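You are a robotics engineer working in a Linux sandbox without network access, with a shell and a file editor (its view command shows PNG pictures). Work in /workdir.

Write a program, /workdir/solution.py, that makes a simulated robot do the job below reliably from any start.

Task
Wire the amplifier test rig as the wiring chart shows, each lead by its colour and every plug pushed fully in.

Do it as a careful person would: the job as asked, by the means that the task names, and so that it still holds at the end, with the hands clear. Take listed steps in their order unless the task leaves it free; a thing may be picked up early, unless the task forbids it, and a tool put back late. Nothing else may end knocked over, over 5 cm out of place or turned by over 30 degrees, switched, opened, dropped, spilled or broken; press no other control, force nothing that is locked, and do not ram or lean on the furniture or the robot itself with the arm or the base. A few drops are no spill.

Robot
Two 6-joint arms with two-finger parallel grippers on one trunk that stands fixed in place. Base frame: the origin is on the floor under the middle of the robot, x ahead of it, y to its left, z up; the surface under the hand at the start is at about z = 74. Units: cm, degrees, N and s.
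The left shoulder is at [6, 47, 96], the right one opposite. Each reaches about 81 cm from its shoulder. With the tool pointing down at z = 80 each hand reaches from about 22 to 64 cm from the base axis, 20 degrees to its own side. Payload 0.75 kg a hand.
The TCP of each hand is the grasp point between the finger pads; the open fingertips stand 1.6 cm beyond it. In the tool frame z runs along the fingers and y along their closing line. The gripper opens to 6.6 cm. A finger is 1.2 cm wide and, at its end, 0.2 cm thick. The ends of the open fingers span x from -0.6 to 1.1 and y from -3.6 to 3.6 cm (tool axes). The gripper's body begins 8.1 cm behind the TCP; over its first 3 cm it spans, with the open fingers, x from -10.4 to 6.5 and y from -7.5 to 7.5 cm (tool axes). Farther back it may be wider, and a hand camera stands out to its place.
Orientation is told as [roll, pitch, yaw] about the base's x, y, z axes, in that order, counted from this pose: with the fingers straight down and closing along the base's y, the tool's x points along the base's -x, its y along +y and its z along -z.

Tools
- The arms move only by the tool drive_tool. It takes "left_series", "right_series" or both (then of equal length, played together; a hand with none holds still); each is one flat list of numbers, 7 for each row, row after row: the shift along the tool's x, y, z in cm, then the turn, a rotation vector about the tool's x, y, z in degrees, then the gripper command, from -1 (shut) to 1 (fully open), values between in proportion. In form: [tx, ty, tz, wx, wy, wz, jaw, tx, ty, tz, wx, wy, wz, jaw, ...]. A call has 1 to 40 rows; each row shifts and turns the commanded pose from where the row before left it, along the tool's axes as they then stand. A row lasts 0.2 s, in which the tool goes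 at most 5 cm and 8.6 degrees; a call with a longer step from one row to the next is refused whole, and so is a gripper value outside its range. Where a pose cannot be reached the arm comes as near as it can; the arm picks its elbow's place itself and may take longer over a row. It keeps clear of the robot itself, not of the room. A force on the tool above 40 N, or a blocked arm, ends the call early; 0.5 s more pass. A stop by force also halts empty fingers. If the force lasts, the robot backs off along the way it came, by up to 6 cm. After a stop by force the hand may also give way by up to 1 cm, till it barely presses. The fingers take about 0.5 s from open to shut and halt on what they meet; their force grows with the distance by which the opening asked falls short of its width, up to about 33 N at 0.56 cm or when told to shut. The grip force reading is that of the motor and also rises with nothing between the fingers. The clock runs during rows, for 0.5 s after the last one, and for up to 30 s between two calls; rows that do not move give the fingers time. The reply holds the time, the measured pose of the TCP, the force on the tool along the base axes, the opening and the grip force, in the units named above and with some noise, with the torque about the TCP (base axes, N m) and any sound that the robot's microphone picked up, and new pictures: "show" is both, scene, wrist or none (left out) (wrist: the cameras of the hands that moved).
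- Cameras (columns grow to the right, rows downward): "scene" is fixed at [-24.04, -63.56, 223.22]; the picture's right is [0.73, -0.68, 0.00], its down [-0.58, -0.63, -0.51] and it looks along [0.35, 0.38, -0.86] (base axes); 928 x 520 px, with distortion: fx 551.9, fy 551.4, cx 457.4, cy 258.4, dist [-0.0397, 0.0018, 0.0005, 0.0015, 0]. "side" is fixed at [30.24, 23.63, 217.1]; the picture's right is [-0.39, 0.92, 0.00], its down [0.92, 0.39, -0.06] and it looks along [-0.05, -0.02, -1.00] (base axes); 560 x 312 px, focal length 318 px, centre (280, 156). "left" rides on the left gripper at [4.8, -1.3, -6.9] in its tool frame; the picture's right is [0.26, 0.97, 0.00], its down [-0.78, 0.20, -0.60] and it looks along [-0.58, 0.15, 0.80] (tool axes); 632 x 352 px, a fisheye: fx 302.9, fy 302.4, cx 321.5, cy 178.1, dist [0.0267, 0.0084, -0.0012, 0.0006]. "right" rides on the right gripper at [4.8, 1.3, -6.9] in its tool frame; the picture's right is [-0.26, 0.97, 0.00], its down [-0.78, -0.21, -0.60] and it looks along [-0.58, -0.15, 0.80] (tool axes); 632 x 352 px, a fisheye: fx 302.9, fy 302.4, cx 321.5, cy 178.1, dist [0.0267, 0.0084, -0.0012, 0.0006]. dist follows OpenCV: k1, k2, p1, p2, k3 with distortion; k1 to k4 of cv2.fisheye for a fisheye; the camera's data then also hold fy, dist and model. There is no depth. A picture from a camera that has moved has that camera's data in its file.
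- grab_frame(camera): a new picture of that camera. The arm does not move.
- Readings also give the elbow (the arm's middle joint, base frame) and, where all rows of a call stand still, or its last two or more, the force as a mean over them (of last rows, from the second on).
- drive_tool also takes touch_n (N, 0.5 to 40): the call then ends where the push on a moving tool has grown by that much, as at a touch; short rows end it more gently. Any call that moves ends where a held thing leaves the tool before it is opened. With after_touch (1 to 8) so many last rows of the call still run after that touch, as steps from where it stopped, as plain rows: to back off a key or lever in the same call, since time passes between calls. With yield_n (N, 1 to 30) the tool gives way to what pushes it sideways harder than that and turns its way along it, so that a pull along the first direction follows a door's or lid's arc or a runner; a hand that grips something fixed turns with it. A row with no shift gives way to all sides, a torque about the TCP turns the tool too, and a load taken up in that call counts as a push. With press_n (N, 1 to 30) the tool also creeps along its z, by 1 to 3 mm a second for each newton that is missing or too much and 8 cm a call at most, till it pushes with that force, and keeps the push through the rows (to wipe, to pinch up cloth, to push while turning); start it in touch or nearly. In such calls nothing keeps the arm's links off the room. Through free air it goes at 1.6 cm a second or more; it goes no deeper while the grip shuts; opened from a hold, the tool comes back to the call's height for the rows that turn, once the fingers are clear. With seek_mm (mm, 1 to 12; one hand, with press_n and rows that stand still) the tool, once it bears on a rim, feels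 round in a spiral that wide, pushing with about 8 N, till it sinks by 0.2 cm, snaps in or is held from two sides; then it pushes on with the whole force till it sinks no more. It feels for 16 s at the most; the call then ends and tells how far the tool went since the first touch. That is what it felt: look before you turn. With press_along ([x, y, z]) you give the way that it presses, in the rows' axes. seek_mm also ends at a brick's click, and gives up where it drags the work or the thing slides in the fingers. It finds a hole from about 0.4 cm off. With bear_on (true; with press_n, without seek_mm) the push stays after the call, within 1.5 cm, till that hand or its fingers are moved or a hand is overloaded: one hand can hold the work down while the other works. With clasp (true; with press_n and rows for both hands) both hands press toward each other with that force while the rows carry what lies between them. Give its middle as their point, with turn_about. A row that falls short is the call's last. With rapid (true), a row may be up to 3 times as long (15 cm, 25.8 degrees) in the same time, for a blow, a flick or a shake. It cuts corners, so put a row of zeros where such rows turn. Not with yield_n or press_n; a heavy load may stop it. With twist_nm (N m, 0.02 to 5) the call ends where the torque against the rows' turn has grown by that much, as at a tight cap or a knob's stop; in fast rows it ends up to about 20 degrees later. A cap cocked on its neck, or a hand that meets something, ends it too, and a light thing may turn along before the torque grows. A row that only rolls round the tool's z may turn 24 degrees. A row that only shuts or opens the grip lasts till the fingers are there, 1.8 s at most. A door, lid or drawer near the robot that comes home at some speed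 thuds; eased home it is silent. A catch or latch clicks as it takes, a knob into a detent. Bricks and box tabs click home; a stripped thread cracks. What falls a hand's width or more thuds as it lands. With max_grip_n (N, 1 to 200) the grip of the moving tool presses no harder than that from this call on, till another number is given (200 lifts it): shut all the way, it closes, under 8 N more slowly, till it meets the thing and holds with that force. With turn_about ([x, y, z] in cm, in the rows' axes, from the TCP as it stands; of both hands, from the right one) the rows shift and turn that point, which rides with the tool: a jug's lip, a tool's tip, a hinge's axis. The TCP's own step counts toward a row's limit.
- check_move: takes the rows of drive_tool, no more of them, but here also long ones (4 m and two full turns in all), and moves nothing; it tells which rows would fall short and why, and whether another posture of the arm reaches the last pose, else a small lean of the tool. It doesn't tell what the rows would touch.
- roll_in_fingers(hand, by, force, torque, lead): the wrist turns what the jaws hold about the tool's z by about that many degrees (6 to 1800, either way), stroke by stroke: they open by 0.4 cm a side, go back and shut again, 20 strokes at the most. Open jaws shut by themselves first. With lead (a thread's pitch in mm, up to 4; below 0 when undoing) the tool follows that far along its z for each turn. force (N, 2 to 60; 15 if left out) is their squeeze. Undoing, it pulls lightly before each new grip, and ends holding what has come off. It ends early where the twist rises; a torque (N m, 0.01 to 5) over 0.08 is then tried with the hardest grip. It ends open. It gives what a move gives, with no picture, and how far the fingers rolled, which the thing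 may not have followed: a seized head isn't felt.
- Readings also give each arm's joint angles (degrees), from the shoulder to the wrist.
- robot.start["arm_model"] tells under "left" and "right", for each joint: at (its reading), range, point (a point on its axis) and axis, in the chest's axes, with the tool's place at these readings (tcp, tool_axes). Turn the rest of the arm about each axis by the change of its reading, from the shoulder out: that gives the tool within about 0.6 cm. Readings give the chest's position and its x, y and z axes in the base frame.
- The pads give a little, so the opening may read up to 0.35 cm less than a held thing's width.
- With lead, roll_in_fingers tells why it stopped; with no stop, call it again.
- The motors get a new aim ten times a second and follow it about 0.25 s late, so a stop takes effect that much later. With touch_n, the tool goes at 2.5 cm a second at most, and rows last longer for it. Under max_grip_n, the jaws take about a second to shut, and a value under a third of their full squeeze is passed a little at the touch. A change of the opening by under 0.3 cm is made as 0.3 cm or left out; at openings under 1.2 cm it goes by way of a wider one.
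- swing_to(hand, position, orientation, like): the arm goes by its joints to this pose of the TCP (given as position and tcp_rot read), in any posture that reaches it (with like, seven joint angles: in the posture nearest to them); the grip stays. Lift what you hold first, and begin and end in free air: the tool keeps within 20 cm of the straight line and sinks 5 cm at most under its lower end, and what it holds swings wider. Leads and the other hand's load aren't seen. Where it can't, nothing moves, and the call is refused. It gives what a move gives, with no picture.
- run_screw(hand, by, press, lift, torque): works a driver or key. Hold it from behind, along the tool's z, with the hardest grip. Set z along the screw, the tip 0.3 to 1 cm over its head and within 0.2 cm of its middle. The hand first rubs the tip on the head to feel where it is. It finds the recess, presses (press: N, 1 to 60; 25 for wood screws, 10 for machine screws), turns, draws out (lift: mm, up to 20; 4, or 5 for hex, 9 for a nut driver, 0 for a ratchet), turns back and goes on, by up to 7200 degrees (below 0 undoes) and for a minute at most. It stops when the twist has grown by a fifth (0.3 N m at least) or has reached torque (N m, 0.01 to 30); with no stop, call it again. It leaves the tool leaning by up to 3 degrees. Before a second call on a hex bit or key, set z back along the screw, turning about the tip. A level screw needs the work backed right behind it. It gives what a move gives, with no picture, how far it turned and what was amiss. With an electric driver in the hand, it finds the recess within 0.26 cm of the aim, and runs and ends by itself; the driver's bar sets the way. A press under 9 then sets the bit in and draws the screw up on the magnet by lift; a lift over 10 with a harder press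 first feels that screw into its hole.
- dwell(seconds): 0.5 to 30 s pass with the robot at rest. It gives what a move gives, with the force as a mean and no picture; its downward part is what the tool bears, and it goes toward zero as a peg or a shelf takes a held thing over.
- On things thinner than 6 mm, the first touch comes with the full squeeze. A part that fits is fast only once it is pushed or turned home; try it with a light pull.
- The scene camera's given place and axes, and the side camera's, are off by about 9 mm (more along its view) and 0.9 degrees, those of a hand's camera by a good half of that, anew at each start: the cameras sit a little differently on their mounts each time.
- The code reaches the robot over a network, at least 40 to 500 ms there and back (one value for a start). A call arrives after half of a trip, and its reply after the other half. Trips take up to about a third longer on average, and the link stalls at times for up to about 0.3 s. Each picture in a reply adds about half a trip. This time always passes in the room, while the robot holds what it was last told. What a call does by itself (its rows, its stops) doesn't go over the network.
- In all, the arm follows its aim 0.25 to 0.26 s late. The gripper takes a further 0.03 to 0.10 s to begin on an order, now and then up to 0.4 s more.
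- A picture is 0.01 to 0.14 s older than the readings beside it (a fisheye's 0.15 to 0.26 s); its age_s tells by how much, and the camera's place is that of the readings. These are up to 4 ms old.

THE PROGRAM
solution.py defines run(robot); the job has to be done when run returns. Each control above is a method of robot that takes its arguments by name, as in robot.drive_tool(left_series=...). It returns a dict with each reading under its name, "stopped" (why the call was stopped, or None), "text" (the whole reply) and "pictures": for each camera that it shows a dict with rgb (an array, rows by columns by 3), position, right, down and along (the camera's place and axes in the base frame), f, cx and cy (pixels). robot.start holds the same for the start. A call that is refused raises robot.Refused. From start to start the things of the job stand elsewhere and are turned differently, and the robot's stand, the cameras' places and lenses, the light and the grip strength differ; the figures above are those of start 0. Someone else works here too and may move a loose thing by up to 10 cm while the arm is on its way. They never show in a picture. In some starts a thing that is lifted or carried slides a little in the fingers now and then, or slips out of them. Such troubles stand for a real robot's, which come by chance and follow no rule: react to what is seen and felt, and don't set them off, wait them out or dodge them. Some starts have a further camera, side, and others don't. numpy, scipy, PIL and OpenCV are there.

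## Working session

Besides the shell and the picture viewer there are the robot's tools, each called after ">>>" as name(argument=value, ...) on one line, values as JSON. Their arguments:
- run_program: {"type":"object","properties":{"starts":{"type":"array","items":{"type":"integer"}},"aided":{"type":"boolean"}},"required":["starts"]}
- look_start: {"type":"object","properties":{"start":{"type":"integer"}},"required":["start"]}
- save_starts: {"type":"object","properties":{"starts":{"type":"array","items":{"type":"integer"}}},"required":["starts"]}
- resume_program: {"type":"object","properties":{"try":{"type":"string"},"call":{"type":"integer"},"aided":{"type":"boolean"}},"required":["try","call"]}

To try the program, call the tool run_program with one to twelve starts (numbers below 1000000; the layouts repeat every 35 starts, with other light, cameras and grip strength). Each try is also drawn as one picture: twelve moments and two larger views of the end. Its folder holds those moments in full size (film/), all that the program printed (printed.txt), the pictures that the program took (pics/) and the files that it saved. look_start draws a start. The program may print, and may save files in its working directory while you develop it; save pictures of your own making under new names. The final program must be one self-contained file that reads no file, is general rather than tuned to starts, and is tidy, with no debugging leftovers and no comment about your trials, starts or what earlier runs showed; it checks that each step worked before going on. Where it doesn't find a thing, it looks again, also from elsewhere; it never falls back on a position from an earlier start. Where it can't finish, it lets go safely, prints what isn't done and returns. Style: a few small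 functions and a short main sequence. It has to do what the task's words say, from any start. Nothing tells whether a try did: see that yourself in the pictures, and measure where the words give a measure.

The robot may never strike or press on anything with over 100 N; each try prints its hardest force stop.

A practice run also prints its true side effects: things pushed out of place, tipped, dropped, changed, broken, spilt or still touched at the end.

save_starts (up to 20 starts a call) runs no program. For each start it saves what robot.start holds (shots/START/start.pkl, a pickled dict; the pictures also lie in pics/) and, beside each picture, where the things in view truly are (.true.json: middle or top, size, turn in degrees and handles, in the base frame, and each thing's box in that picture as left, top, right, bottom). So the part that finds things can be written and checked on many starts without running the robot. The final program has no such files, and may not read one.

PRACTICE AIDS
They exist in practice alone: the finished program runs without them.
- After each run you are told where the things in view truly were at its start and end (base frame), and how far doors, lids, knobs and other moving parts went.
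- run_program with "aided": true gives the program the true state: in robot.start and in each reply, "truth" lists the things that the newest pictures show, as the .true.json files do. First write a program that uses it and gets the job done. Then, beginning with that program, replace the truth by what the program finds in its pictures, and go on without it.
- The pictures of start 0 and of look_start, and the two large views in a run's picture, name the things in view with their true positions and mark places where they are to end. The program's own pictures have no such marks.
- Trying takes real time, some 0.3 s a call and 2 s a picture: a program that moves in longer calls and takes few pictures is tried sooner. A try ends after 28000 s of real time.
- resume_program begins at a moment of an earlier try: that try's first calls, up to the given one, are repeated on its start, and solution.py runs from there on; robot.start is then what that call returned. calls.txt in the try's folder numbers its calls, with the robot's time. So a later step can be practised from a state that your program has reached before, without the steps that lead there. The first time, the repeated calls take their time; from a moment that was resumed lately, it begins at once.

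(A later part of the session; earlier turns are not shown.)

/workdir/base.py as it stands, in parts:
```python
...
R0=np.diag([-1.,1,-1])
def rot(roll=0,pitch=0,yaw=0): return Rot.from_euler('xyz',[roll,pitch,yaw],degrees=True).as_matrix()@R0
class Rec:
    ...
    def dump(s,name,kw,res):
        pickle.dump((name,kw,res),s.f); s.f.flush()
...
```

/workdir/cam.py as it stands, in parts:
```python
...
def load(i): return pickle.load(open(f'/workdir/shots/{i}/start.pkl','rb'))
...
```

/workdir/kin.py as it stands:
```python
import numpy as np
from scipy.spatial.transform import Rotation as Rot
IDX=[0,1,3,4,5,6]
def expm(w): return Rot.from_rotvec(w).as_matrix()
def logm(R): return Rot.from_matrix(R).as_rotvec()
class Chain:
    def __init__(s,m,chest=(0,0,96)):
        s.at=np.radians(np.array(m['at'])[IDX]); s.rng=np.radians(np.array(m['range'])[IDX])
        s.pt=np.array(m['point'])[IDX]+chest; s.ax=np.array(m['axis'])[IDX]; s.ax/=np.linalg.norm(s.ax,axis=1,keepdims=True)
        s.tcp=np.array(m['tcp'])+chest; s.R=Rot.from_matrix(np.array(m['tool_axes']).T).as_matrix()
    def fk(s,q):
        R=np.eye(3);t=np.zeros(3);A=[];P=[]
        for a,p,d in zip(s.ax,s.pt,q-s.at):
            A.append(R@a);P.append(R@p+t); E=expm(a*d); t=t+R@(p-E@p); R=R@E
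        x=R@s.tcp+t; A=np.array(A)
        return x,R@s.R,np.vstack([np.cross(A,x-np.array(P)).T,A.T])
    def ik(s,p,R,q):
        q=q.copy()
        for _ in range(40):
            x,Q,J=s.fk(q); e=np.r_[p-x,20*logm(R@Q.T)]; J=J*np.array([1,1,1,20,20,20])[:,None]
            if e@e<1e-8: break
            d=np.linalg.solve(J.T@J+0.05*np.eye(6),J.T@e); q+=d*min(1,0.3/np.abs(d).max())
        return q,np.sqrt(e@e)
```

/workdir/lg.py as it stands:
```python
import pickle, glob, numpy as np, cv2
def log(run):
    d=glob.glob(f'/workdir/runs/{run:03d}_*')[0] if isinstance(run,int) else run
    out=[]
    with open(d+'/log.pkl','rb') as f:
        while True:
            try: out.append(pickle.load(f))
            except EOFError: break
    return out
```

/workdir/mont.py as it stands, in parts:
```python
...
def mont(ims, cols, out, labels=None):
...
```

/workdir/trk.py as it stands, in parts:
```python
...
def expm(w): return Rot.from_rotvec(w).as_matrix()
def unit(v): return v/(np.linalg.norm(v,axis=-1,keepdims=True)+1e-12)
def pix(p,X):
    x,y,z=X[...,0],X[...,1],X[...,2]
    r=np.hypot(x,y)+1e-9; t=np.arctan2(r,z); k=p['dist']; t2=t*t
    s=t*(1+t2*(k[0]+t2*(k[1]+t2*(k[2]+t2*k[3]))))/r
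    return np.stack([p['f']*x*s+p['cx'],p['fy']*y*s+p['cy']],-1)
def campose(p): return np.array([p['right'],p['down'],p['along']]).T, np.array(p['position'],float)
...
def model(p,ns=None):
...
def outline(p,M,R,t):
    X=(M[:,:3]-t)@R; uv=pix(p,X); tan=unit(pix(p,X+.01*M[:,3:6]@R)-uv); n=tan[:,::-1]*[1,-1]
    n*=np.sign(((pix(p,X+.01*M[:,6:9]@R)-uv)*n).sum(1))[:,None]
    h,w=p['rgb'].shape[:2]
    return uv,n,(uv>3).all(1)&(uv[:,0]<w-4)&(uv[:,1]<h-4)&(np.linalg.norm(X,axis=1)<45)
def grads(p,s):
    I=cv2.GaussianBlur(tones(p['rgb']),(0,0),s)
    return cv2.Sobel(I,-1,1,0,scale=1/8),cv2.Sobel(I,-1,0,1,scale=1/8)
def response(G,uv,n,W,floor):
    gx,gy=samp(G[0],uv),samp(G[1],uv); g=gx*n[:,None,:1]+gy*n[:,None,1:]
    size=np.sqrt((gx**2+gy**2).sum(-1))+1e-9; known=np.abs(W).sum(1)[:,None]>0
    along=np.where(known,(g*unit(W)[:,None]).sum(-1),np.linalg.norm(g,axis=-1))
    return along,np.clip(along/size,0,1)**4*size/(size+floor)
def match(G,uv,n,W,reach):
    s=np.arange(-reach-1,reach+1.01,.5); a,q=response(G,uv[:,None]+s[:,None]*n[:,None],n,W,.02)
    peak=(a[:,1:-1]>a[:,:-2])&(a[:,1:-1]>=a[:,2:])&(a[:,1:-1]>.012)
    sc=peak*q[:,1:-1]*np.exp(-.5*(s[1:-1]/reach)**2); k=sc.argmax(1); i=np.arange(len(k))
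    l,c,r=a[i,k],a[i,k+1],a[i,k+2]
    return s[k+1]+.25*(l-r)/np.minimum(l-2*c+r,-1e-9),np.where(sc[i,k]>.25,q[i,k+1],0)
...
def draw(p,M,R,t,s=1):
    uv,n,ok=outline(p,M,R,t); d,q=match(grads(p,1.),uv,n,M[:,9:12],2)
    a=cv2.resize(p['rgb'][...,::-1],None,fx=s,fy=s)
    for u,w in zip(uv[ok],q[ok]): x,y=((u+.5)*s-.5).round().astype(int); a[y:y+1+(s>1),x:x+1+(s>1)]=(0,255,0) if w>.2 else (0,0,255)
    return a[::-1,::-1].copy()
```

View /workdir/v/a.png

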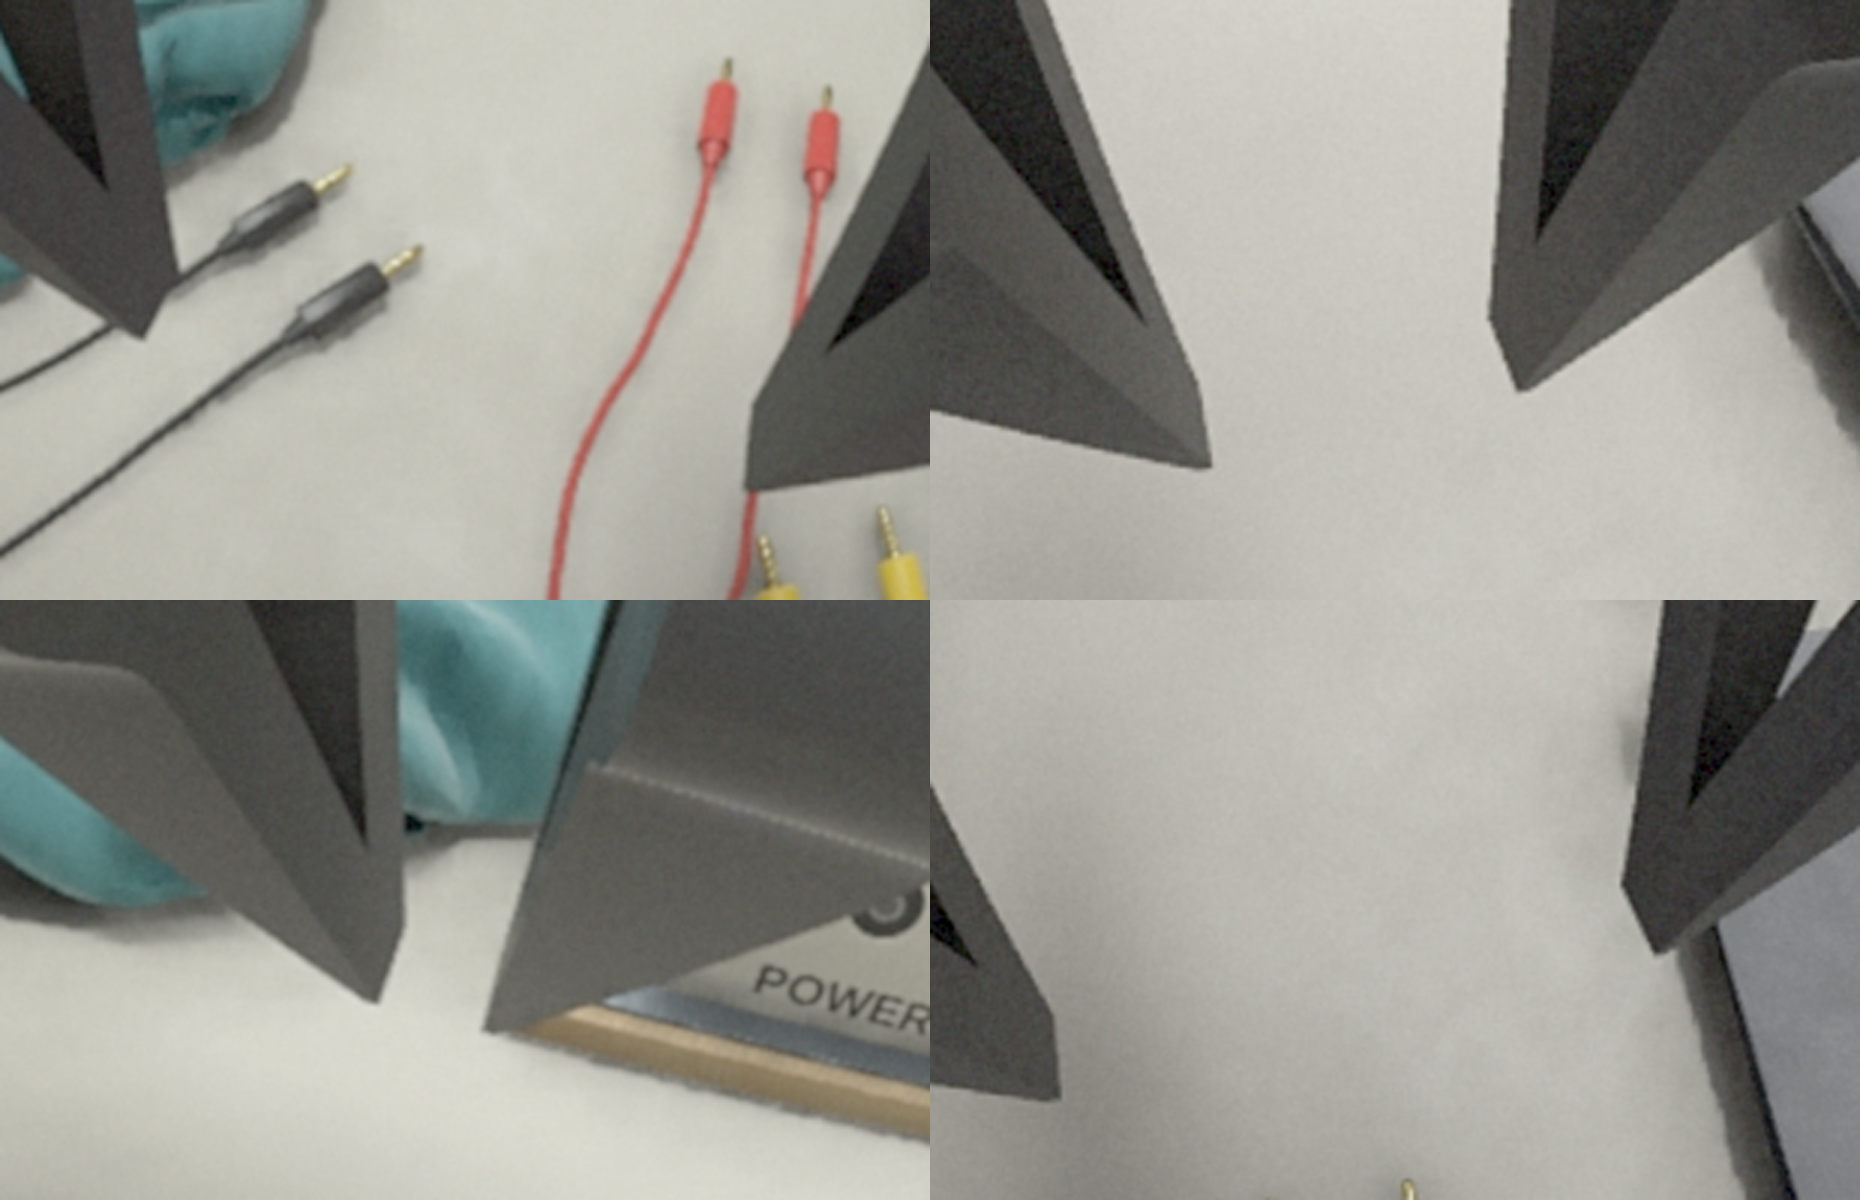

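```bash
cd /workdir; cat > a5.py <<'E'
from cam import *; from mont import *; from lg import *; from trk import *; from base import rot
np.set_printoptions(precision=3,suppress=True,linewidth=200)
def fmodel(g,w):
    rows=[]
    for s in (1,-1):
        P=np.array([[g[0],0,-2],[g[1],0,1.6],[g[2],0,1.6],[g[2],g[3],1.6],[g[4],g[5],-1]]); P[:,1]+=w/2+g[6]; P[:,1]*=s
        for a,b,n,m in ((0,1,[-1,-s,0],30),(1,2,[0,-s,1],14),(3,4,[1,s,1],30)):
            for t in (np.arange(m)+1)/(m+1): rows.append(np.r_[P[a]+t*(P[b]-P[a]),unit(P[b]-P[a]),n,1,0,0,a])
    return np.array(rows)
cams=[]
for s in (1,7,14,19,33,34,23,10):
    L=log(f'runs/019_start{s}')
    for side in('left','right'):
        vs=[]
        for k in (8,9,10,11,12,3):
            r=L[k][2]; p=r['pictures'][side]; T=rot(*r[side+'_tcp_rot']); Rc,tc=campose(p)
            vs.append((p,grads(p,1.),r[side+'_gripper_width'])); R,t=T.T@Rc,T.T@(tc-r[side+'_position'])
        cams.append(dict(id=(s,side),vs=vs,R=R,t=t,R0=R,t0=t))
g=np.array([-1.3,-.6,.6,.2,1.5,1.5,0])
for c in cams:
    p,G,w=c['vs'][2]; M=fmodel(g,w); best=[]
    uv,n,ok=outline(p,M,c['R'],c['t']); ax=np.arange(-1.5,1.51,.1); grid=np.stack(np.meshgrid(ax,ax,ax[::3],indexing='ij'),-1).reshape(-1,3); X=(M[:,:3]-c['t'])@c['R']
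    sc=0
    for p,G,w in c['vs'][2:4]:
        M=fmodel(g,w)[::2]; X=(M[:,:3]-c['t'])@c['R']; uv,n,ok=outline(p,M,c['R'],c['t']); sc=sc+response(grads(p,2.5),pix(p,X[:,None]-grid),n,M[:,9:12],.05)[1].sum(0)
    c['t']=c['t']+c['R']@grid[sc.argmax()]
for it in range(25):
    reach=max(2,14-it*.8); nk=len(g); H=np.zeros((nk+6*len(cams),)*2); b=np.zeros(len(H)); allr=[]
    for j,c in enumerate(cams):
        c['res']=[]
        for p,G,w in c['vs']:
            M=fmodel(g,w); dM=np.array([(fmodel(g+1e-3*e,w)-M)[:,:3]/1e-3 for e in np.eye(nk)])
            uv,n,ok=outline(p,M,c['R'],c['t']); d,q=match(G,uv,n,M[:,9:12],reach); Xc=M[:,:3]-c['t']
            D=np.stack([((pix(p,(Xc+1e-3*e)@c['R'])-uv)*n).sum(1)/1e-3 for e in np.eye(3)],1)
            J=np.c_[np.einsum('kni,ni->nk',dM,D),-D,np.cross(D,Xc)]; q=q/(1+(d/(reach*.3))**2)**2
            ix=np.r_[np.arange(nk),nk+6*j+np.arange(6)]; H[np.ix_(ix,ix)]+=J.T@(J*q[:,None]); b[ix]+=J.T@(q*d); c['res'].append(np.c_[d,q])
        pw=np.array([1/.4**2]*3+[1/np.radians(.35)**2]*3); a=nk+6*j+np.arange(6); H[a,a]+=pw; b[a]-=pw*np.r_[c['t']-c['t0'],Rot.from_matrix(c['R']@c['R0'].T).as_rotvec()]
    H[np.arange(nk),np.arange(nk)]+=1
    dx=np.linalg.solve(H,b); g=g+dx[:nk]
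    for j,c in enumerate(cams): e=dx[nk+6*j:nk+6*j+6]; c['t']=c['t']+e[:3]; c['R']=expm(e[3:])@c['R']
print(g)
for c in cams:
    A=np.vstack(c['res']); ok=A[:,1]>.1
    print(c['id'],c['t']-c['t0'],np.degrees(Rot.from_matrix(c['R']@c['R0'].T).as_rotvec()),'inl',ok.mean().round(2),'rms',np.sqrt((A[ok,0]**2).mean()).round(2))
pickle.dump((g,{c['id']:(c['R'],c['t']) for c in cams}),open('a5.pkl','wb'))
ims=[draw(p,fmodel(g,w),c['R'],c['t'],2)[150:600,300:950] for c in cams[2:4] for p,G,w in c['vs'][2:5]]
mont(ims,3,'v/a.png')
E
python a5.py
```

```text
[-0.745 -0.291  0.739  0.096  1.316  1.096  0.054]
(1, 'left') [ 0.349 -0.264 -0.323] [ 1.004 -0.328  0.906] inl 0.75 rms 0.28
(1, 'right') [-0.761 -0.139 -0.024] [-0.47  -0.422  0.128] inl 0.74 rms 0.27
(7, 'left') [-0.215  0.189 -0.02 ] [ 0.925  0.433 -0.032] inl 0.7 rms 0.24
(7, 'right') [ 0.126 -0.561 -0.314] [-0.614  0.036  0.066] inl 0.73 rms 0.28
(14, 'left') [-0.743 -0.119  0.944] [0.672 0.035 0.366] inl 0.71 rms 0.27
(14, 'right') [ 0.224 -0.272 -0.906] [-0.614 -0.001  0.255] inl 0.74 rms 0.27
(19, 'left') [ 0.299  0.359 -0.291] [ 0.382 -0.143 -0.138] inl 0.77 rms 0.27
(19, 'right') [ 0.073  0.022 -0.493] [-0.893  0.213  0.534] inl 0.77 rms 0.27
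(33, 'left') [ 0.179 -0.003  0.043] [0.539 0.571 0.317] inl 0.75 rms 0.27
(33, 'right') [ 0.376 -0.067  0.211] [-0.354 -0.11  -0.244] inl 0.75 rms 0.25
(34, 'left') [0.039 0.514 0.241] [-0.081 -0.025  0.303] inl 0.65 rms 0.25
(34, 'right') [-0.03   0.203  0.054] [-0.805  0.033 -0.496] inl 0.7 rms 0.29
(23, 'left') [ 0.545 -0.378 -1.354] [ 0.239 -0.024  0.069] inl 0.75 rms 0.29
(23, 'right') [ 0.153  0.411 -0.955] [-0.746 -0.002 -0.198] inl 0.71 rms 0.32
(10, 'left') [-0.83   0.209  0.354] [-0.101 -0.505  0.65 ] inl 0.72 rms 0.28
(10, 'right') [ 0.212 -0.085 -1.55 ] [-0.565 -0.118 -0.118] inl 0.75 rms 0.32
```

View /workdir/v/a.png

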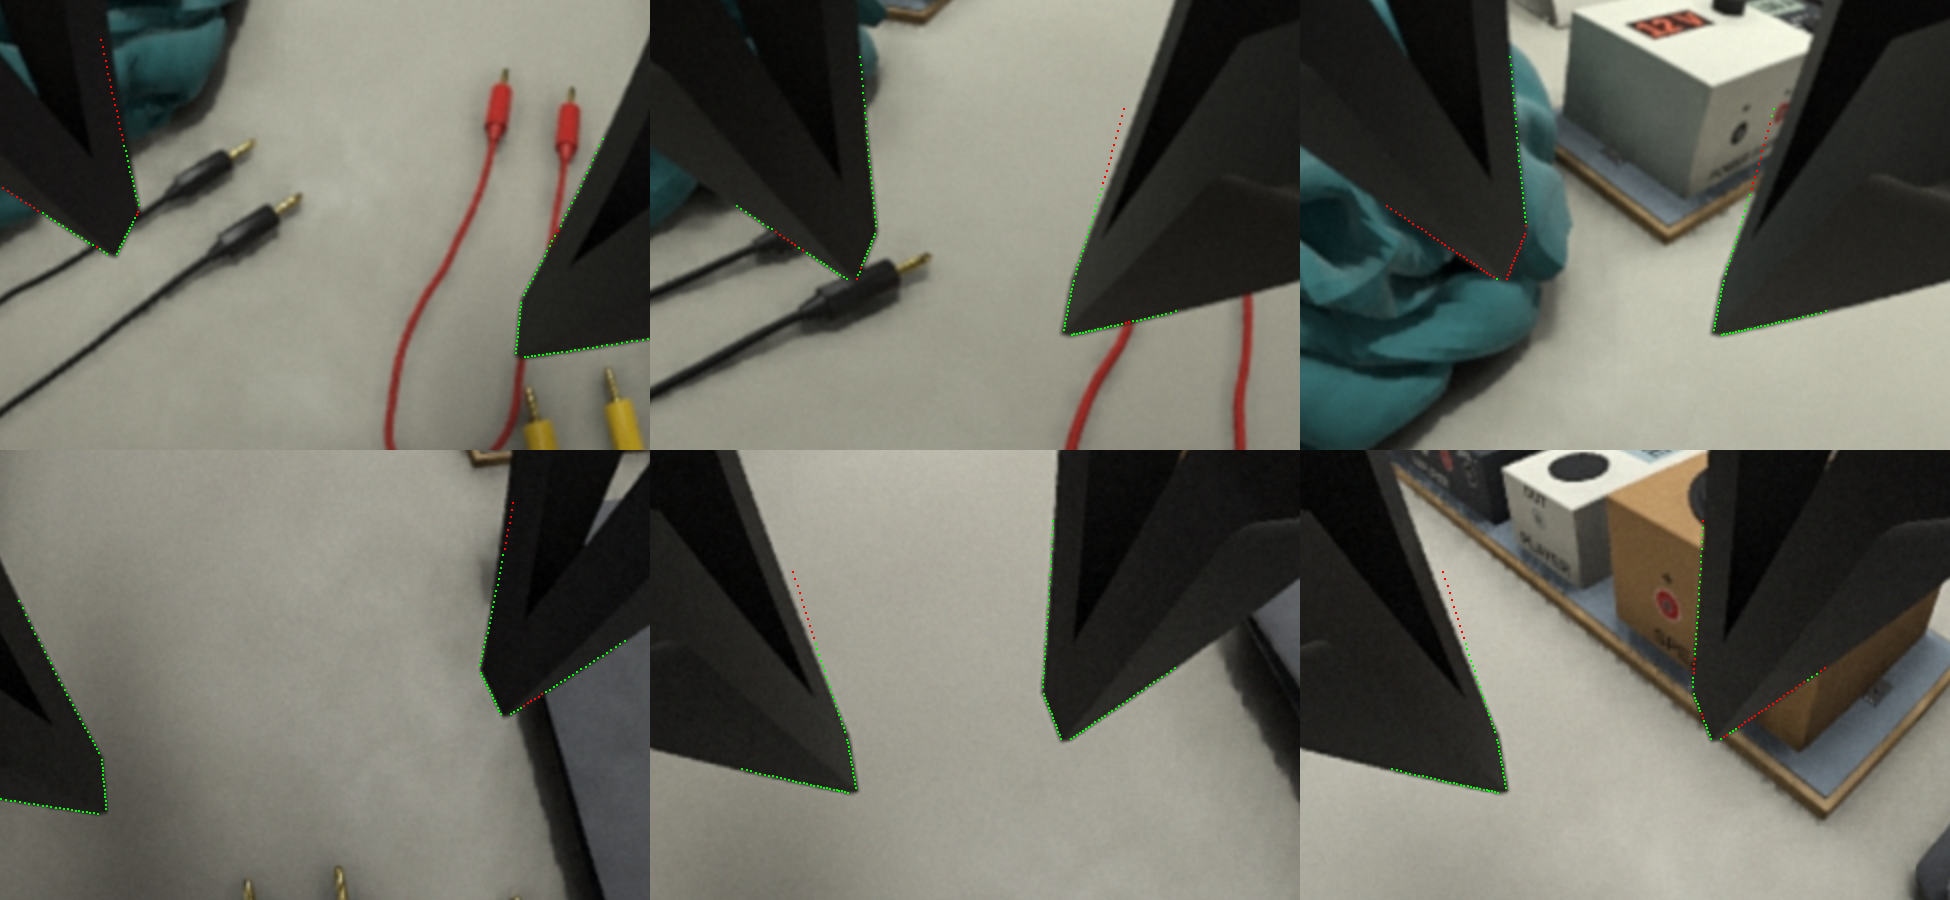

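```bash
cd /workdir; sed -i 's/P=np.array(\[\[g\[0\],0,-2\],\[g\[1\],0,1.6\],\[g\[2\],0,1.6\],/P=np.array([[g[0],g[7],-2],[g[1],g[8],1.6+g[9]],[g[2],0,1.6],/; s/g=np.array(\[-1.3,-.6,.6,.2,1.5,1.5,0\])/g=np.array([-.9,-.35,.7,.1,1.3,1.1,0.05,0.1,0,0])/' a5.py; python a5.py
```

```text
[-1.476 -0.173  0.776  0.203  1.31   1.319  0.009  0.354 -0.01  -0.023]
(1, 'left') [ 0.352 -0.432 -0.152] [ 0.131 -0.376  0.532] inl 0.95 rms 0.18
(1, 'right') [-0.801 -0.055  0.119] [-0.008 -0.137  0.306] inl 0.92 rms 0.19
(7, 'left') [-0.21   0.073  0.125] [ 0.257  0.431 -0.264] inl 0.86 rms 0.19
(7, 'right') [ 0.141 -0.552 -0.186] [-0.485  0.025  0.025] inl 0.9 rms 0.19
(14, 'left') [-0.771 -0.262  1.083] [-0.247  0.272  0.04 ] inl 0.92 rms 0.19
(14, 'right') [ 0.233 -0.135 -0.746] [ 0.055 -0.054  0.525] inl 0.93 rms 0.2
(19, 'left') [ 0.33   0.282 -0.135] [-0.055 -0.305 -0.265] inl 0.94 rms 0.19
(19, 'right') [ 0.087  0.169 -0.337] [-0.134  0.121  0.841] inl 0.93 rms 0.18
(33, 'left') [ 0.202 -0.124  0.201] [-0.138  0.445  0.071] inl 0.93 rms 0.17
(33, 'right') [0.411 0.077 0.364] [ 0.421 -0.314  0.113] inl 0.94 rms 0.19
(34, 'left') [0.044 0.517 0.408] [-0.07  -0.06   0.344] inl 0.87 rms 0.2
(34, 'right') [-0.027  0.346  0.198] [-0.042  0.04  -0.172] inl 0.88 rms 0.21
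(23, 'left') [ 0.537 -0.535 -1.179] [-0.539 -0.013 -0.222] inl 0.93 rms 0.18
(23, 'right') [ 0.142  0.556 -0.807] [-0.022  0.07   0.069] inl 0.93 rms 0.2
(10, 'left') [-0.873  0.13   0.496] [-0.576 -0.18   0.497] inl 0.93 rms 0.2
(10, 'right') [ 0.204  0.064 -1.399] [ 0.132 -0.067  0.148] inl 0.9 rms 0.19
```

```bash
cd /workdir
cat > a6.py <<'E'
import sys
from kin import *; from lg import *; from base import rot
np.set_printoptions(precision=2,suppress=True,linewidth=200)
rows=[]
for s in (1,7,14,19,33,34,23,10):
    L=log(f'runs/019_start{s}')
    for side in('left','right'):
        r=L[0][2]; ch=Chain(r['arm_model'][side],r['chest position']); cp,cR=np.array(r[side+'_position']),rot(*r[side+'_tcp_rot'])
        for k in range(1,13):
            _,kw,r=L[k]; S=np.array(kw[side+'_series']).reshape(-1,7); path=[]
            for row in S:
                if np.abs(row[:6]).sum()>0: prev=(cp.copy(),cR.copy())
                cp=cp+cR@row[:3]; cR=cR@expm(np.radians(row[3:6]))
            q=np.radians(r[side+'_joint angles'])[IDX]; p,R=np.array(r[side+'_position']),rot(*r[side+'_tcp_rot']); x,Q,J=ch.fk(q)
            qc,_=ch.ik(x+cp-p,cR@R.T@Q,q); qp,_=ch.ik(x+prev[0]-p,prev[1]@R.T@Q,q)
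            com=x-Q[:,2]*13; A=J[3:].T; Jc=J[:3].T+np.cross(A,com-x)
            rows.append(np.r_[s,side=='left',k,np.degrees(q-qc),np.degrees(qc-qp),-Jc[:,2],np.degrees(q),np.linalg.norm(x-p)])
A=np.array(rows); np.save('a6.npy',A); print('fk err',A[:,-1].max())
for j in range(6):
    e,d,g=A[:,3+j],A[:,9+j],A[:,15+j]; print('joint',j)
    for k in range(1,13):
        for sd in (1,0):
            m=(A[:,2]==k)&(A[:,1]==sd); print(f'  {k}{"rl"[sd]} d{d[m].mean():5.1f} g{g[m].mean():4.0f} e{e[m].mean():5.2f}±{e[m].std():.2f}',end='')
        if k%3==0: print()
E
python a6.py
```

```text
fk err 0.10013901483062002
joint 0
  1l d -0.1 g   0 e-0.12±0.22  1r d  2.3 g   0 e 0.11±0.21  2l d  1.8 g   0 e-0.11±0.17  2r d  1.8 g   0 e-0.01±0.22  3l d -0.6 g   0 e 0.26±0.10  3r d -0.6 g   0 e 0.27±0.17
  4l d -0.1 g   0 e 0.17±0.10  4r d -0.1 g   0 e 0.25±0.13  5l d  3.0 g   0 e-0.30±0.12  5r d  3.0 g   0 e-0.27±0.10  6l d -4.2 g   0 e-0.00±0.21  6r d -4.2 g   0 e-0.03±0.17
  7l d -1.6 g   0 e 0.26±0.14  7r d -1.6 g   0 e 0.21±0.12  8l d -8.7 g   0 e-0.22±0.31  8r d -8.7 g   0 e 0.10±0.56  9l d -5.3 g   0 e-0.22±0.25  9r d -5.3 g   0 e 0.12±0.41
  10l d -0.1 g   0 e-0.19±0.12  10r d -0.1 g   0 e-0.16±0.30  11l d -3.0 g   0 e 0.20±0.08  11r d -3.0 g   0 e 0.25±0.21  12l d  7.5 g   0 e-0.23±0.24  12r d  7.5 g   0 e-0.39±0.40
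joint 1
  1l d -0.3 g  32 e 0.70±0.54  1r d -0.5 g  32 e 0.31±0.57  2l d  4.8 g  41 e-0.40±0.24  2r d  4.8 g  40 e-0.45±0.38  3l d  0.1 g  39 e-0.27±0.25  3r d  0.1 g  39 e-0.32±0.36
  4l d  0.6 g  41 e-0.51±0.15  4r d  0.6 g  41 e-0.42±0.28  5l d  1.2 g  37 e-0.32±0.18  5r d  1.1 g  36 e-0.22±0.41  6l d  0.2 g  32 e 0.91±0.30  6r d  0.2 g  31 e 0.98±0.21
  7l d -1.5 g  31 e 0.94±0.27  7r d -1.5 g  31 e 0.95±0.31  8l d -1.3 g  24 e 0.99±0.32  8r d -1.3 g  24 e 0.78±0.38  9l d  3.6 g  28 e-0.12±0.36  9r d  3.6 g  27 e-0.43±0.26
  10l d  0.0 g  30 e 0.40±0.29  10r d  0.0 g  30 e 0.12±0.30  11l d  5.1 g  32 e-0.17±0.43  11r d  5.1 g  32 e-0.35±0.42  12l d -2.3 g  29 e 1.11±0.31  12r d -2.3 g  28 e 1.15±0.28
joint 2
  1l d  2.3 g  29 e-0.27±0.39  1r d  0.7 g  29 e 0.20±0.53  2l d -3.1 g  29 e 0.26±0.32  2r d -3.2 g  29 e 0.56±0.36  3l d -0.2 g  28 e 0.46±0.16  3r d -0.2 g  28 e 0.61±0.16
  4l d -0.7 g  29 e 0.46±0.10  4r d -0.7 g  29 e 0.57±0.19  5l d  2.6 g  24 e-0.32±0.18  5r d  2.6 g  24 e-0.26±0.20  6l d  1.9 g  20 e-0.38±0.22  6r d  1.9 g  20 e-0.10±0.16
  7l d -3.0 g  23 e 0.53±0.19  7r d -3.0 g  23 e 0.66±0.26  8l d -1.4 g  26 e 0.39±0.27  8r d -1.4 g  26 e 0.55±0.31  9l d -1.7 g  24 e 0.47±0.26  9r d -1.7 g  24 e 0.51±0.39
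  10l d -0.1 g  26 e 0.24±0.17  10r d -0.1 g  26 e 0.33±0.24  11l d -1.3 g  20 e 0.52±0.24  11r d -1.3 g  21 e 0.50±0.22  12l d -0.2 g  25 e-0.31±0.30  12r d -0.2 g  25 e-0.23±0.18
joint 3
  1l d -0.4 g   0 e 0.26±0.24  1r d -0.6 g   0 e-0.19±0.69  2l d -1.8 g   1 e-0.00±0.47  2r d -1.8 g   1 e-0.38±0.85  3l d  0.5 g   1 e-0.28±0.32  3r d  0.5 g   1 e-0.52±0.66
  4l d  1.6 g  -0 e-0.38±0.37  4r d  1.6 g  -0 e-0.60±0.64  5l d-14.7 g   1 e-0.41±1.13  5r d-14.7 g   1 e-1.15±1.38  6l d -4.8 g   1 e 0.23±0.47  6r d -4.8 g   1 e-0.65±1.40
  7l d  2.2 g   2 e-0.01±0.38  7r d  2.2 g   2 e-0.40±0.71  8l d  1.0 g   0 e 0.26±0.26  8r d  1.0 g   0 e 0.19±0.49  9l d -1.4 g   1 e 0.91±0.21  9r d -1.4 g   1 e 0.78±0.48
  10l d  0.8 g   1 e 0.86±0.32  10r d  0.8 g   1 e 0.49±0.78  11l d  5.6 g  -1 e 0.99±0.27  11r d  5.6 g  -1 e 0.74±0.65  12l d -1.2 g  -1 e 0.71±0.41  12r d -1.2 g  -1 e 0.56±1.01
joint 4
  1l d -2.7 g   0 e 0.25±0.32  1r d -0.9 g   0 e 0.13±0.25  2l d -3.8 g   1 e 0.47±0.38  2r d -3.8 g   1 e 0.37±0.42  3l d  1.8 g   0 e-0.13±0.22  3r d  1.8 g   0 e-0.27±0.24
  4l d  0.2 g   1 e 0.08±0.09  4r d  0.2 g   1 e 0.00±0.12  5l d -4.4 g   2 e 0.31±0.20  5r d -4.4 g   2 e 0.40±0.22  6l d  0.3 g   1 e-0.19±0.33  6r d  0.3 g   1 e-0.07±0.41
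  7l d 10.7 g  -1 e-0.18±0.16  7r d 10.7 g  -1 e-0.16±0.33  8l d  7.5 g  -2 e-0.46±0.18  8r d  7.5 g  -2 e-0.41±0.29  9l d -2.4 g  -2 e-0.14±0.13  9r d -2.4 g  -2 e 0.08±0.31
  10l d -1.5 g   0 e 0.16±0.18  10r d -1.5 g   0 e-0.00±0.34  11l d  0.9 g  -1 e-0.27±0.24  11r d  1.0 g  -1 e-0.30±0.20  12l d -1.1 g   0 e 0.32±0.24  12r d -1.1 g   0 e 0.22±0.25
joint 5
  1l d  0.1 g   0 e-0.24±0.28  1r d  2.5 g  -0 e 0.27±0.45  2l d  0.5 g   0 e-0.06±0.28  2r d  0.5 g  -0 e 0.29±0.54  3l d  6.9 g   0 e-0.10±0.21  3r d  6.9 g  -0 e 0.08±0.32
  4l d -8.3 g   0 e 0.33±0.22  4r d -8.3 g  -0 e 0.49±0.33  5l d 23.6 g  -0 e-0.01±1.09  5r d 23.7 g  -0 e 0.64±1.19  6l d  1.2 g   0 e-0.41±0.60  6r d  1.2 g  -0 e 0.34±0.96
  7l d -5.0 g   0 e 0.12±0.32  7r d -5.0 g   0 e 0.19±0.50  8l d -9.4 g  -0 e-0.46±0.41  8r d -9.4 g   0 e-0.05±0.78  9l d -4.5 g  -0 e-0.64±0.30  9r d -4.5 g   0 e-0.27±0.65
  10l d -7.9 g  -0 e-0.49±0.35  10r d -7.9 g   0 e-0.19±0.73  11l d -6.8 g   0 e-0.56±0.28  11r d -6.8 g  -0 e-0.35±0.68  12l d 14.4 g   0 e-0.72±0.48  12r d 14.4 g  -0 e-0.85±0.90
```

```bash
cd /workdir; cat runs/018_start0/printed.txt | cut -c1-220 | head -60; echo; cat runs/017_start0/printed.txt | cut -c1-220 | tail -32; ls runs/018_start0
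```

```text
left t 112.6 cmd [37.6  10.58 80.08] err [-1.95 -0.29 -0.34] rerr [0.3 1.4 0.2] F [-21.7   9.5   6.5] w 1.02 None
    19 ([36.3, 10.1, 78.2], -87.0, 92) [-22.17, 9.37, 6.79] [50.26, 2.24, 78.14] [9.7, -7.2, 1.9]
left t 114.6 cmd [37.92 10.69 80.21] err [-2.24 -0.39 -0.47] rerr [ 0.4  1.6 -0.1] F [-23.5   8.3   5.7] w 1.02 None
    22 ([36.3, 10.1, 78.2], -87.0, 92) [-24.57, 8.75, 6.16] [50.26, 2.24, 78.13] [11.0, -5.5, 2.0]
left t 116.7 cmd [38.24 10.8  80.33] err [-2.3  -0.5  -0.57] rerr [ 0.5  1.8 -0.5] F [-28.3  16.    5.6] w 1.02 None
    25 ([36.5, 10.2, 78.3], -88.0, 91) [-27.96, 15.09, 4.41] [50.26, 2.23, 78.13] [12.4, -4.9, 2.4]
left t 118.7 cmd [38.56 10.92 80.46] err [-2.23 -0.55 -0.6 ] rerr [ 0.3  1.3 -0.6] F [-25.3  12.8   3.7] w 1.02 None
    28 ([36.9, 10.2, 78.3], -89.0, 90) [-25.24, 12.36, 3.04] [50.26, 2.24, 78.13] [12.3, -4.3, 2.0]
left t 120.7 cmd [38.86 11.06 80.6 ] err [-2.52 -0.7  -0.75] rerr [ 0.6  1.7 -1.1] F [-28.9  13.3   3.3] w 1.02 None
    31 ([36.9, 10.2, 78.3], -89.0, 90) [-29.47, 14.19, 3.45] [50.26, 2.23, 78.13] [15.0, -2.1, 2.6]
left t 122.8 cmd [39.18 11.17 80.73] err [-2.82 -0.81 -0.88] rerr [ 0.6  2.  -1.3] F [-30.   12.3   1.2] w 1.02 None
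    34 ([36.9, 10.2, 78.3], -89.0, 90) [-31.07, 12.03, 3.0] [50.27, 2.23, 78.12] [14.7, -1.8, 2.1]
left t 124.8 cmd [39.5  11.27 80.86] err [-3.07 -0.92 -1.01] rerr [ 0.7  2.2 -1.4] F [-33.4  14.5   2.2] w 1.02 None
    37 ([36.9, 10.2, 78.3], -89.0, 90) [-33.74, 15.03, 1.9] [50.27, 2.23, 78.12] [15.6, -0.9, 1.9]
left t 126.8 cmd [39.82 11.39 80.99] err [-3.25 -1.02 -1.12] rerr [ 0.5  2.5 -1.4] F [-30.    5.5   1.3] w 1.02 None
    40 ([36.9, 10.2, 78.3], -89.0, 90) [-30.17, 5.99, 1.41] [50.27, 2.23, 78.12] [15.8, -0.9, 2.2]
left t 128.8 cmd [40.14 11.52 81.12] err [-3.5  -1.15 -1.25] rerr [ 0.7  2.6 -1.7] F [-31.4   6.6   0.4] w 1.02 None
    43 ([36.9, 10.2, 78.3], -89.0, 90) [-31.49, 6.41, 0.03] [50.27, 2.23, 78.12] [15.8, -0.3, 2.4]
left t 130.8 cmd [40.45 11.63 81.25] err [-3.62 -1.28 -1.36] rerr [ 0.6  2.8 -2. ] F [-33.4   6.2  -1.7] w 1.02 None
    46 ([37.1, 10.2, 78.3], -90.0, 90) [-32.78, 6.98, -1.88] [50.39, 2.16, 78.12] [19.2, 1.4, 1.1]
left t 132.9 cmd [40.77 11.76 81.39] err [-3.86 -1.39 -1.45] rerr [ 0.8  3.  -2.1] F [-36.3  11.7  -4.1] w 1.02 None
    49 ([37.1, 10.2, 78.3], -90.0, 89) [-35.97, 12.09, -3.57] [50.4, 2.16, 78.11] [18.5, 1.7, 1.9]
left t 134.9 cmd [41.09 11.89 81.52] err [-4.09 -1.53 -1.54] rerr [ 0.9  3.  -2.3] F [-36.6   5.8  -2.1] w 1.02 None
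    52 ([37.1, 10.2, 78.3], -90.0, 89) [-35.93, 6.71, -2.45] [50.41, 2.15, 78.1] [19.3, 2.0, 1.4]
left t 136.2 cmd [41.41 12.01 81.66] err [-4.45 -1.66 -1.73] rerr [ 1.1  3.6 -2.8] F [-2.5  3.4  0.6] w 1.02 stopped in row 3 (left hand): the force on the tool passed its limit at 40 N (the readings are from after the s
    55 ([37.1, 10.2, 78.3], -90.0, 90) [-38.97, 9.41, -1.82] [50.44, 2.15, 78.08] [14.5, 14.6, 0.2]
left t 137.6 cmd [41.41 12.01 81.66] err [-4.45 -1.67 -1.72] rerr [ 0.9  3.4 -2.6] F [ 0.2 -0.4  0.3] w 1.02 None

l 95.0 cmd [31. 12. 88.] err [0.01 0.21 0.54] rerr [-0.5 -0.4  0.4] F [-5.3 13.1 -0.5] w 2.59 
r 95.0 cmd [47. -5. 90.] err [ 0.18 -0.42 -0.3 ] rerr [-1.2 -0.3  0. ] F [-3.8 -4.8  2.5] w 0.0 
l 96.8 cmd [34.   9.9 82.5] err [-0.14  0.18  0.45] rerr [-0.2 -0.4  0.3] F [-6.9 11.3  4.2] w 2.59 
r 96.8 cmd [50.4  3.  86. ] err [ 0.27 -0.48 -0.5 ] rerr [-1.1 -0.3 -0. ] F [-19.8 -22.2  -1. ] w 0.0 
l 99.5 cmd [35.6  9.9 79.3] err [-0.09  0.15  0.53] rerr [-0.2 -0.4  0.3] F [-6.99, 11.0, 4.56] w 2.59 
r 99.5 cmd [50.4  3.  79.3] err [ 0.33 -0.37 -0.05] rerr [-0.9 -0.6 -0.2] F [4.09, 3.79, 4.74] w 0.0 
([36.2, 10.2, 78.3], -90.0, 91)
l 101.8 cmd [35.6  9.9 79.3] err [0.03 0.37 0.48] rerr [ 0.2 -0.4  0.8] F [-8.3, 12.35, 5.67] w 1.02 
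r 101.8 cmd [49.4  3.  79.3] err [ 0.93 -0.8  -1.18] rerr [-1.1 -0.7 -0.3] F [26.47, 24.68, -1.07] w 0.0 
([36.3, 10.1, 78.3], -88.0, 92)
l 103.6 cmd [36.02 10.04 79.46] err [-0.39  0.24  0.31] rerr [0.3 0.1 0.4] F [-9.42, 8.87, 6.9] w 1.02 
r 103.6 cmd [48.76  3.27 78.82] err [ 1.55 -1.07 -0.66] rerr [-0.6 -1.6 -0.6] F [13.45, 7.4, -0.37] w 0.0 
4 ([36.3, 10.1, 78.2], -88.0, 92)
l 105.3 cmd [36.34 10.15 79.59] err [-0.7   0.12  0.18] rerr [0.2 0.3 0.7] F [-13.41, 12.3, 6.79] w 1.02 
r 105.3 cmd [48.27  3.48 78.46] err [ 2.02 -1.27 -0.29] rerr [-0.5 -2.2 -0.5] F [7.17, -1.43, -0.2] w 0.0 
7 ([36.3, 10.1, 78.2], -87.0, 92)
l 107.0 cmd [36.66 10.26 79.71] err [-1.02 -0.    0.06] rerr [0.2 0.6 0.5] F [-16.51, 12.62, 7.06] w 1.02 
r 107.0 cmd [47.79  3.68 78.1 ] err [ 2.5  -1.48  0.06] rerr [-0.3 -2.7 -0.9] F [6.79, -4.78, 0.22] w 0.0 
10 ([36.3, 10.1, 78.2], -87.0, 92)
l 108.8 cmd [36.97 10.37 79.83] err [-1.32 -0.11 -0.06] rerr [0.3 0.8 0.3] F [-17.27, 7.77, 7.9] w 1.02 
r 108.8 cmd [47.31  3.89 77.75] err [ 2.97 -1.69  0.41] rerr [-0.2 -3.1 -1.2] F [9.28, -4.85, 0.63] w 0.0 
13 ([36.3, 10.1, 78.2], -87.0, 92)
l 110.5 cmd [37.29 10.48 79.96] err [-1.64 -0.22 -0.2 ] rerr [ 0.4  1.1 -0. ] F [-21.8, 11.25, 8.28] w 1.02 
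r 110.5 cmd [46.82  4.09 77.39] err [ 3.46 -1.89  0.76] rerr [-0.  -3.7 -1.4] F [9.37, -6.81, 2.25] w 0.0 
16 ([36.3, 10.1, 78.2], -87.0, 92)
l 112.2 cmd [37.6  10.58 80.08] err [-1.93 -0.31 -0.32] rerr [0.3 1.4 0.2] F [-21.93, 9.61, 6.47] w 1.02 
r 112.2 cmd [46.34  4.29 77.03] err [ 3.92 -2.08  1.09] rerr [ 0.  -4.  -1.6] F [4.72, -14.61, 4.08] w 0.0 
19 ([36.3, 10.1, 78.2], -87.0, 92)
l 113.8 cmd [37.92 10.69 80.21] err [-2.22 -0.33 -0.49] rerr [ 0.7  1.8 -0.3] F [-25.45, 11.78, 6.19] w 1.02 stopped in row 4 (right hand): the force
r 113.8 cmd [45.85  4.5  76.68] err [ 4.59 -2.45  1.37] rerr [ 0.1 -4.8 -1.6] F [29.99, 10.3, 6.66] w 0.0 stopped in row 4 (right hand): the force
22 ([36.3, 10.2, 78.2], -88.0, 92)
calls.txt
film
film.png
log.pkl
pics
printed.txt
solution.py
```

```bash
cd /workdir; cat runs/011_start0/printed.txt | cut -c1-220 | tail -32; python -c "
from lg import *
L=log(18); print(L[5][2]['text'])"
```

```text
left t 57.1 cmd [49.25 10.4  79.44] err [ 0.01 -0.01  0.02] rerr [0.  0.  0.1] F [-3.7  4.2  0.2] w 2.34 None
left t 58.7 cmd [48.25 10.4  83.44] err [ 0.01  0.19 -1.26] rerr [0.7 0.6 0.2] F [ 13.3 -13.9  -6.3] w 2.34 None
left t 60.1 cmd [47.  10.3 85. ] err [-0.05  0.2  -1.3 ] rerr [1.1 1.  0.4] F [ 12.4 -13.6  -4.1] w 6.59 None
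left t 63.4 cmd [49.  12.  82.5] err [-0.12 -0.15  0.62] rerr [-0.4 -0.1  0.2] F [-14.3   9.6   0.9] w 6.59 None
([50.1, 10.3, 78.3], -90.0, 91)
left t 65.4 cmd [50.  13.  81.5] err [-0.17 -0.23  0.95] rerr [-0.5 -0.2  0.1] F [-17.3   8.5   4.3] w 6.56 None
([50.1, 10.3, 78.3], -90.0, 91)
left t 67.2 cmd [49.5 11.  83. ] err [0.06 0.16 0.55] rerr [-0.4 -0.3  0.3] F [-8.5  6.3  2.5] w 6.59 None
([50.1, 10.3, 78.3], -90.0, 91)
time: 120.7
left_position: [36.34, 10.36, 79.85]
left_tcp_rot: [-0.2, -25.7, 1.0]
left_ft_force: [-28.9, 13.3, 3.3]
left_mean force: [-29.47, 14.19, 3.45]
left_torque: [-0.15, 0.2, -0.31]
left_gripper_width: 1.02
left_gripper_force: 32.8
left_joint angles: [59.4, 31.6, 0.0, 101.6, -36.4, 39.1, 87.5]
left_elbow: [16.6, 29.09, 118.39]
right_position: [50.26, 2.23, 78.13]
right_tcp_rot: [18.4, -13.3, 1.0]
right_ft_force: [15.0, -2.1, 2.6]
right_mean force: [13.71, -2.6, 2.21]
right_torque: [0.03, 0.47, 0.55]
right_gripper_width: 0.0
right_gripper_force: 25.3
right_joint angles: [46.9, 63.8, 0.0, 40.4, 4.5, 53.6, 41.8]
right_elbow: [26.21, -25.4, 103.88]
left joints allow a turn about the tool's z of: [260.0, -80.0]
chest position: [-0.01, 0.02, 96.0]
chest axes: [[1.0, 0.0, 0.0], [0.0, 1.0, -0.0003], [0.0, 0.0003, 1.0]]
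stops so far: 1, the hardest at 40 N
```

```bash
cd /workdir; cat > a7.py <<'E'
# bundle: rig model + per-arm joint offsets + shared sag terms, on image edges
import sys,time,pickle
from trk import *; from kin import *; from lg import *; from mont import *
np.set_printoptions(precision=2,suppress=True,linewidth=200)
D=pickle.load(open('a2.pkl','rb')); g,mount=pickle.load(open('a5.pkl','rb')); _,p=pickle.load(open('cal.pkl','rb'))
V=[]
for s in (1,7,14,19,33,34,23,10):
    L=log(f'runs/019_start{s}')
    for (ss,a,k),d in D.items():
        if ss==s and d['sc']>100:
            v=dict(L[k][2]['pictures'][a]); v.update(id=(s,a,k),R=d['R'],t=d['t'],R0=d['R'],t0=d['t']); v['G']=grads(v,1.); V.append(v)
print(len(V))
keys=[(k,i) for k in p for i in range(len(p[k]))]; P1={k:list(x) for k,x in p.items()}; M,ns=model(p)
for it in range(8):
    reach=2.5; M,_=model(p,ns); dM=[]
    for k,i in keys:
        p[k][i]+=1e-3; dM.append((model(p,ns)[0][:,:3]-M[:,:3])/1e-3); p[k][i]-=1e-3
    dM=np.array(dM); nk=len(keys); H=np.zeros((nk+6*len(V),)*2); g=np.zeros(len(H)); allr=[]
    for j,v in enumerate(V):
        uv,n,ok=outline(v,M,v['R'],v['t']); d,w=match(v['G'],uv,n,M[:,9:12],reach); w=w*ok
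        Xc=M[:,:3]-v['t']; D_=np.stack([((pix(v,(Xc+1e-3*e)@v['R'])-uv)*n).sum(1)/1e-3 for e in np.eye(3)],1)
        J=np.c_[np.einsum('kni,ni->nk',dM,D_),-D_,np.cross(D_,Xc)]; w=w/(1+(d/(reach*.3))**2)**2
        ix=np.r_[np.arange(nk),nk+6*j+np.arange(6)]; H[np.ix_(ix,ix)]+=J.T@(J*w[:,None]); g[ix]+=J.T@(w*d)
        pw=np.array([1,1,1,400,400,400])*1.; a=nk+6*j+np.arange(6); H[a,a]+=pw; g[a]-=pw*np.r_[v['t']-v['t0'],Rot.from_matrix(v['R']@v['R0'].T).as_rotvec()]
        allr.append(np.c_[M[:,12],d,w][ok])
    for a,(k,i) in enumerate(keys):
        pw=1e6 if k in('sz',) else (3000 if k in('y0','y1') and i in (0,2,4) else 30); H[a,a]+=pw; g[a]-=pw*(p[k][i]-P1[k][i])
    dx=np.linalg.solve(H,g)
    for a,(k,i) in enumerate(keys): p[k][i]+=dx[a]
    for j,v in enumerate(V): e=dx[nk+6*j:nk+6*j+6]; v['t']=v['t']+e[:3]; v['R']=expm(e[3:])@v['R']
for k in p: print(k,np.array(p[k]),np.array(p[k])-P1[k])
A=np.vstack(allr)
print(' '.join(f"{int(e)}:{(A[(A[:,0]==e),2]>.1).mean():.2f}/{np.sqrt(np.mean(A[(A[:,0]==e)&(A[:,2]>.01),1]**2)):.2f}" for e in np.unique(A[:,0])))
pickle.dump(p,open('cal2.pkl','wb'))
ims=[draw(v,M,v['R'],v['t'],1.5 and 1) for v in V if v['id'][2] in(5,6,2)][::3][:12]
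mont(ims,3,'v/a.png')
E
python a7.py
```

```text
87
y0 [ 35.81  20.92   8.79 -13.82 -23.72] [ 0.   -0.    0.07  0.03 -0.02]
y1 [ 23.72  11.31 -11.29 -20.85 -35.71] [-0.05 -0.01 -0.   -0.01 -0.  ]
top [8.26 6.26 6.27 6.2  8.26] [ 0.01 -0.    0.04 -0.02  0.03]
sy [ 32.    27.55  18.14  14.1    6.62   3.    -1.25  -5.46  -9.09 -17.36 -27.72 -31.75] [ 0.    0.   -0.   -0.01  0.05  0.03  0.    0.02  0.01  0.   -0.01 -0.03]
sz [4.3] [-0.]
sx [-0.05] [0.]
deck [1.06] [-0.04]
mx [-0.91] [0.06]
bx [-1.25] [0.03]
bz [0.01] [-0.01]
me [ 37.9  -37.83] [-0.03 -0.02]
be [ 38.3 -38.3] [-0. -0.]
r [0.68 0.69 0.93 0.23] [-0.02 -0.02  0.05  0.01]
pcb [  0.97   7.84 -10.32   6.39] [ 0.03  0.    0.   -0.01]
1:0.55/0.29 2:0.77/0.41 3:0.47/0.34 4:0.45/0.23 5:0.69/0.40 6:0.67/0.24 7:0.67/0.49 8:0.57/0.60 9:0.59/0.57 10:0.52/0.63 11:0.62/0.54 12:0.57/0.52 13:0.61/0.44 14:0.42/0.60 15:0.50/0.66 16:0.51/0.51 17:0.55/0.49 18:0.55/0.42 19:0.53/0.46 20:0.68/0.51 21:0.76/0.30 22:0.69/0.24 23:0.68/0.50 24:0.66/0.46 25:0.71/0.24 26:0.69/0.30 27:0.49/0.36 28:0.52/0.52 29:0.37/0.37 30:0.41/0.66 31:0.54/0.63 32:0.39/0.38 33:0.34/0.34 34:0.40/0.65 35:0.49/0.77 36:0.81/0.31 37:0.73/0.35 38:0.44/0.27 39:0.41/0.31 40:0.40/0.51
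```

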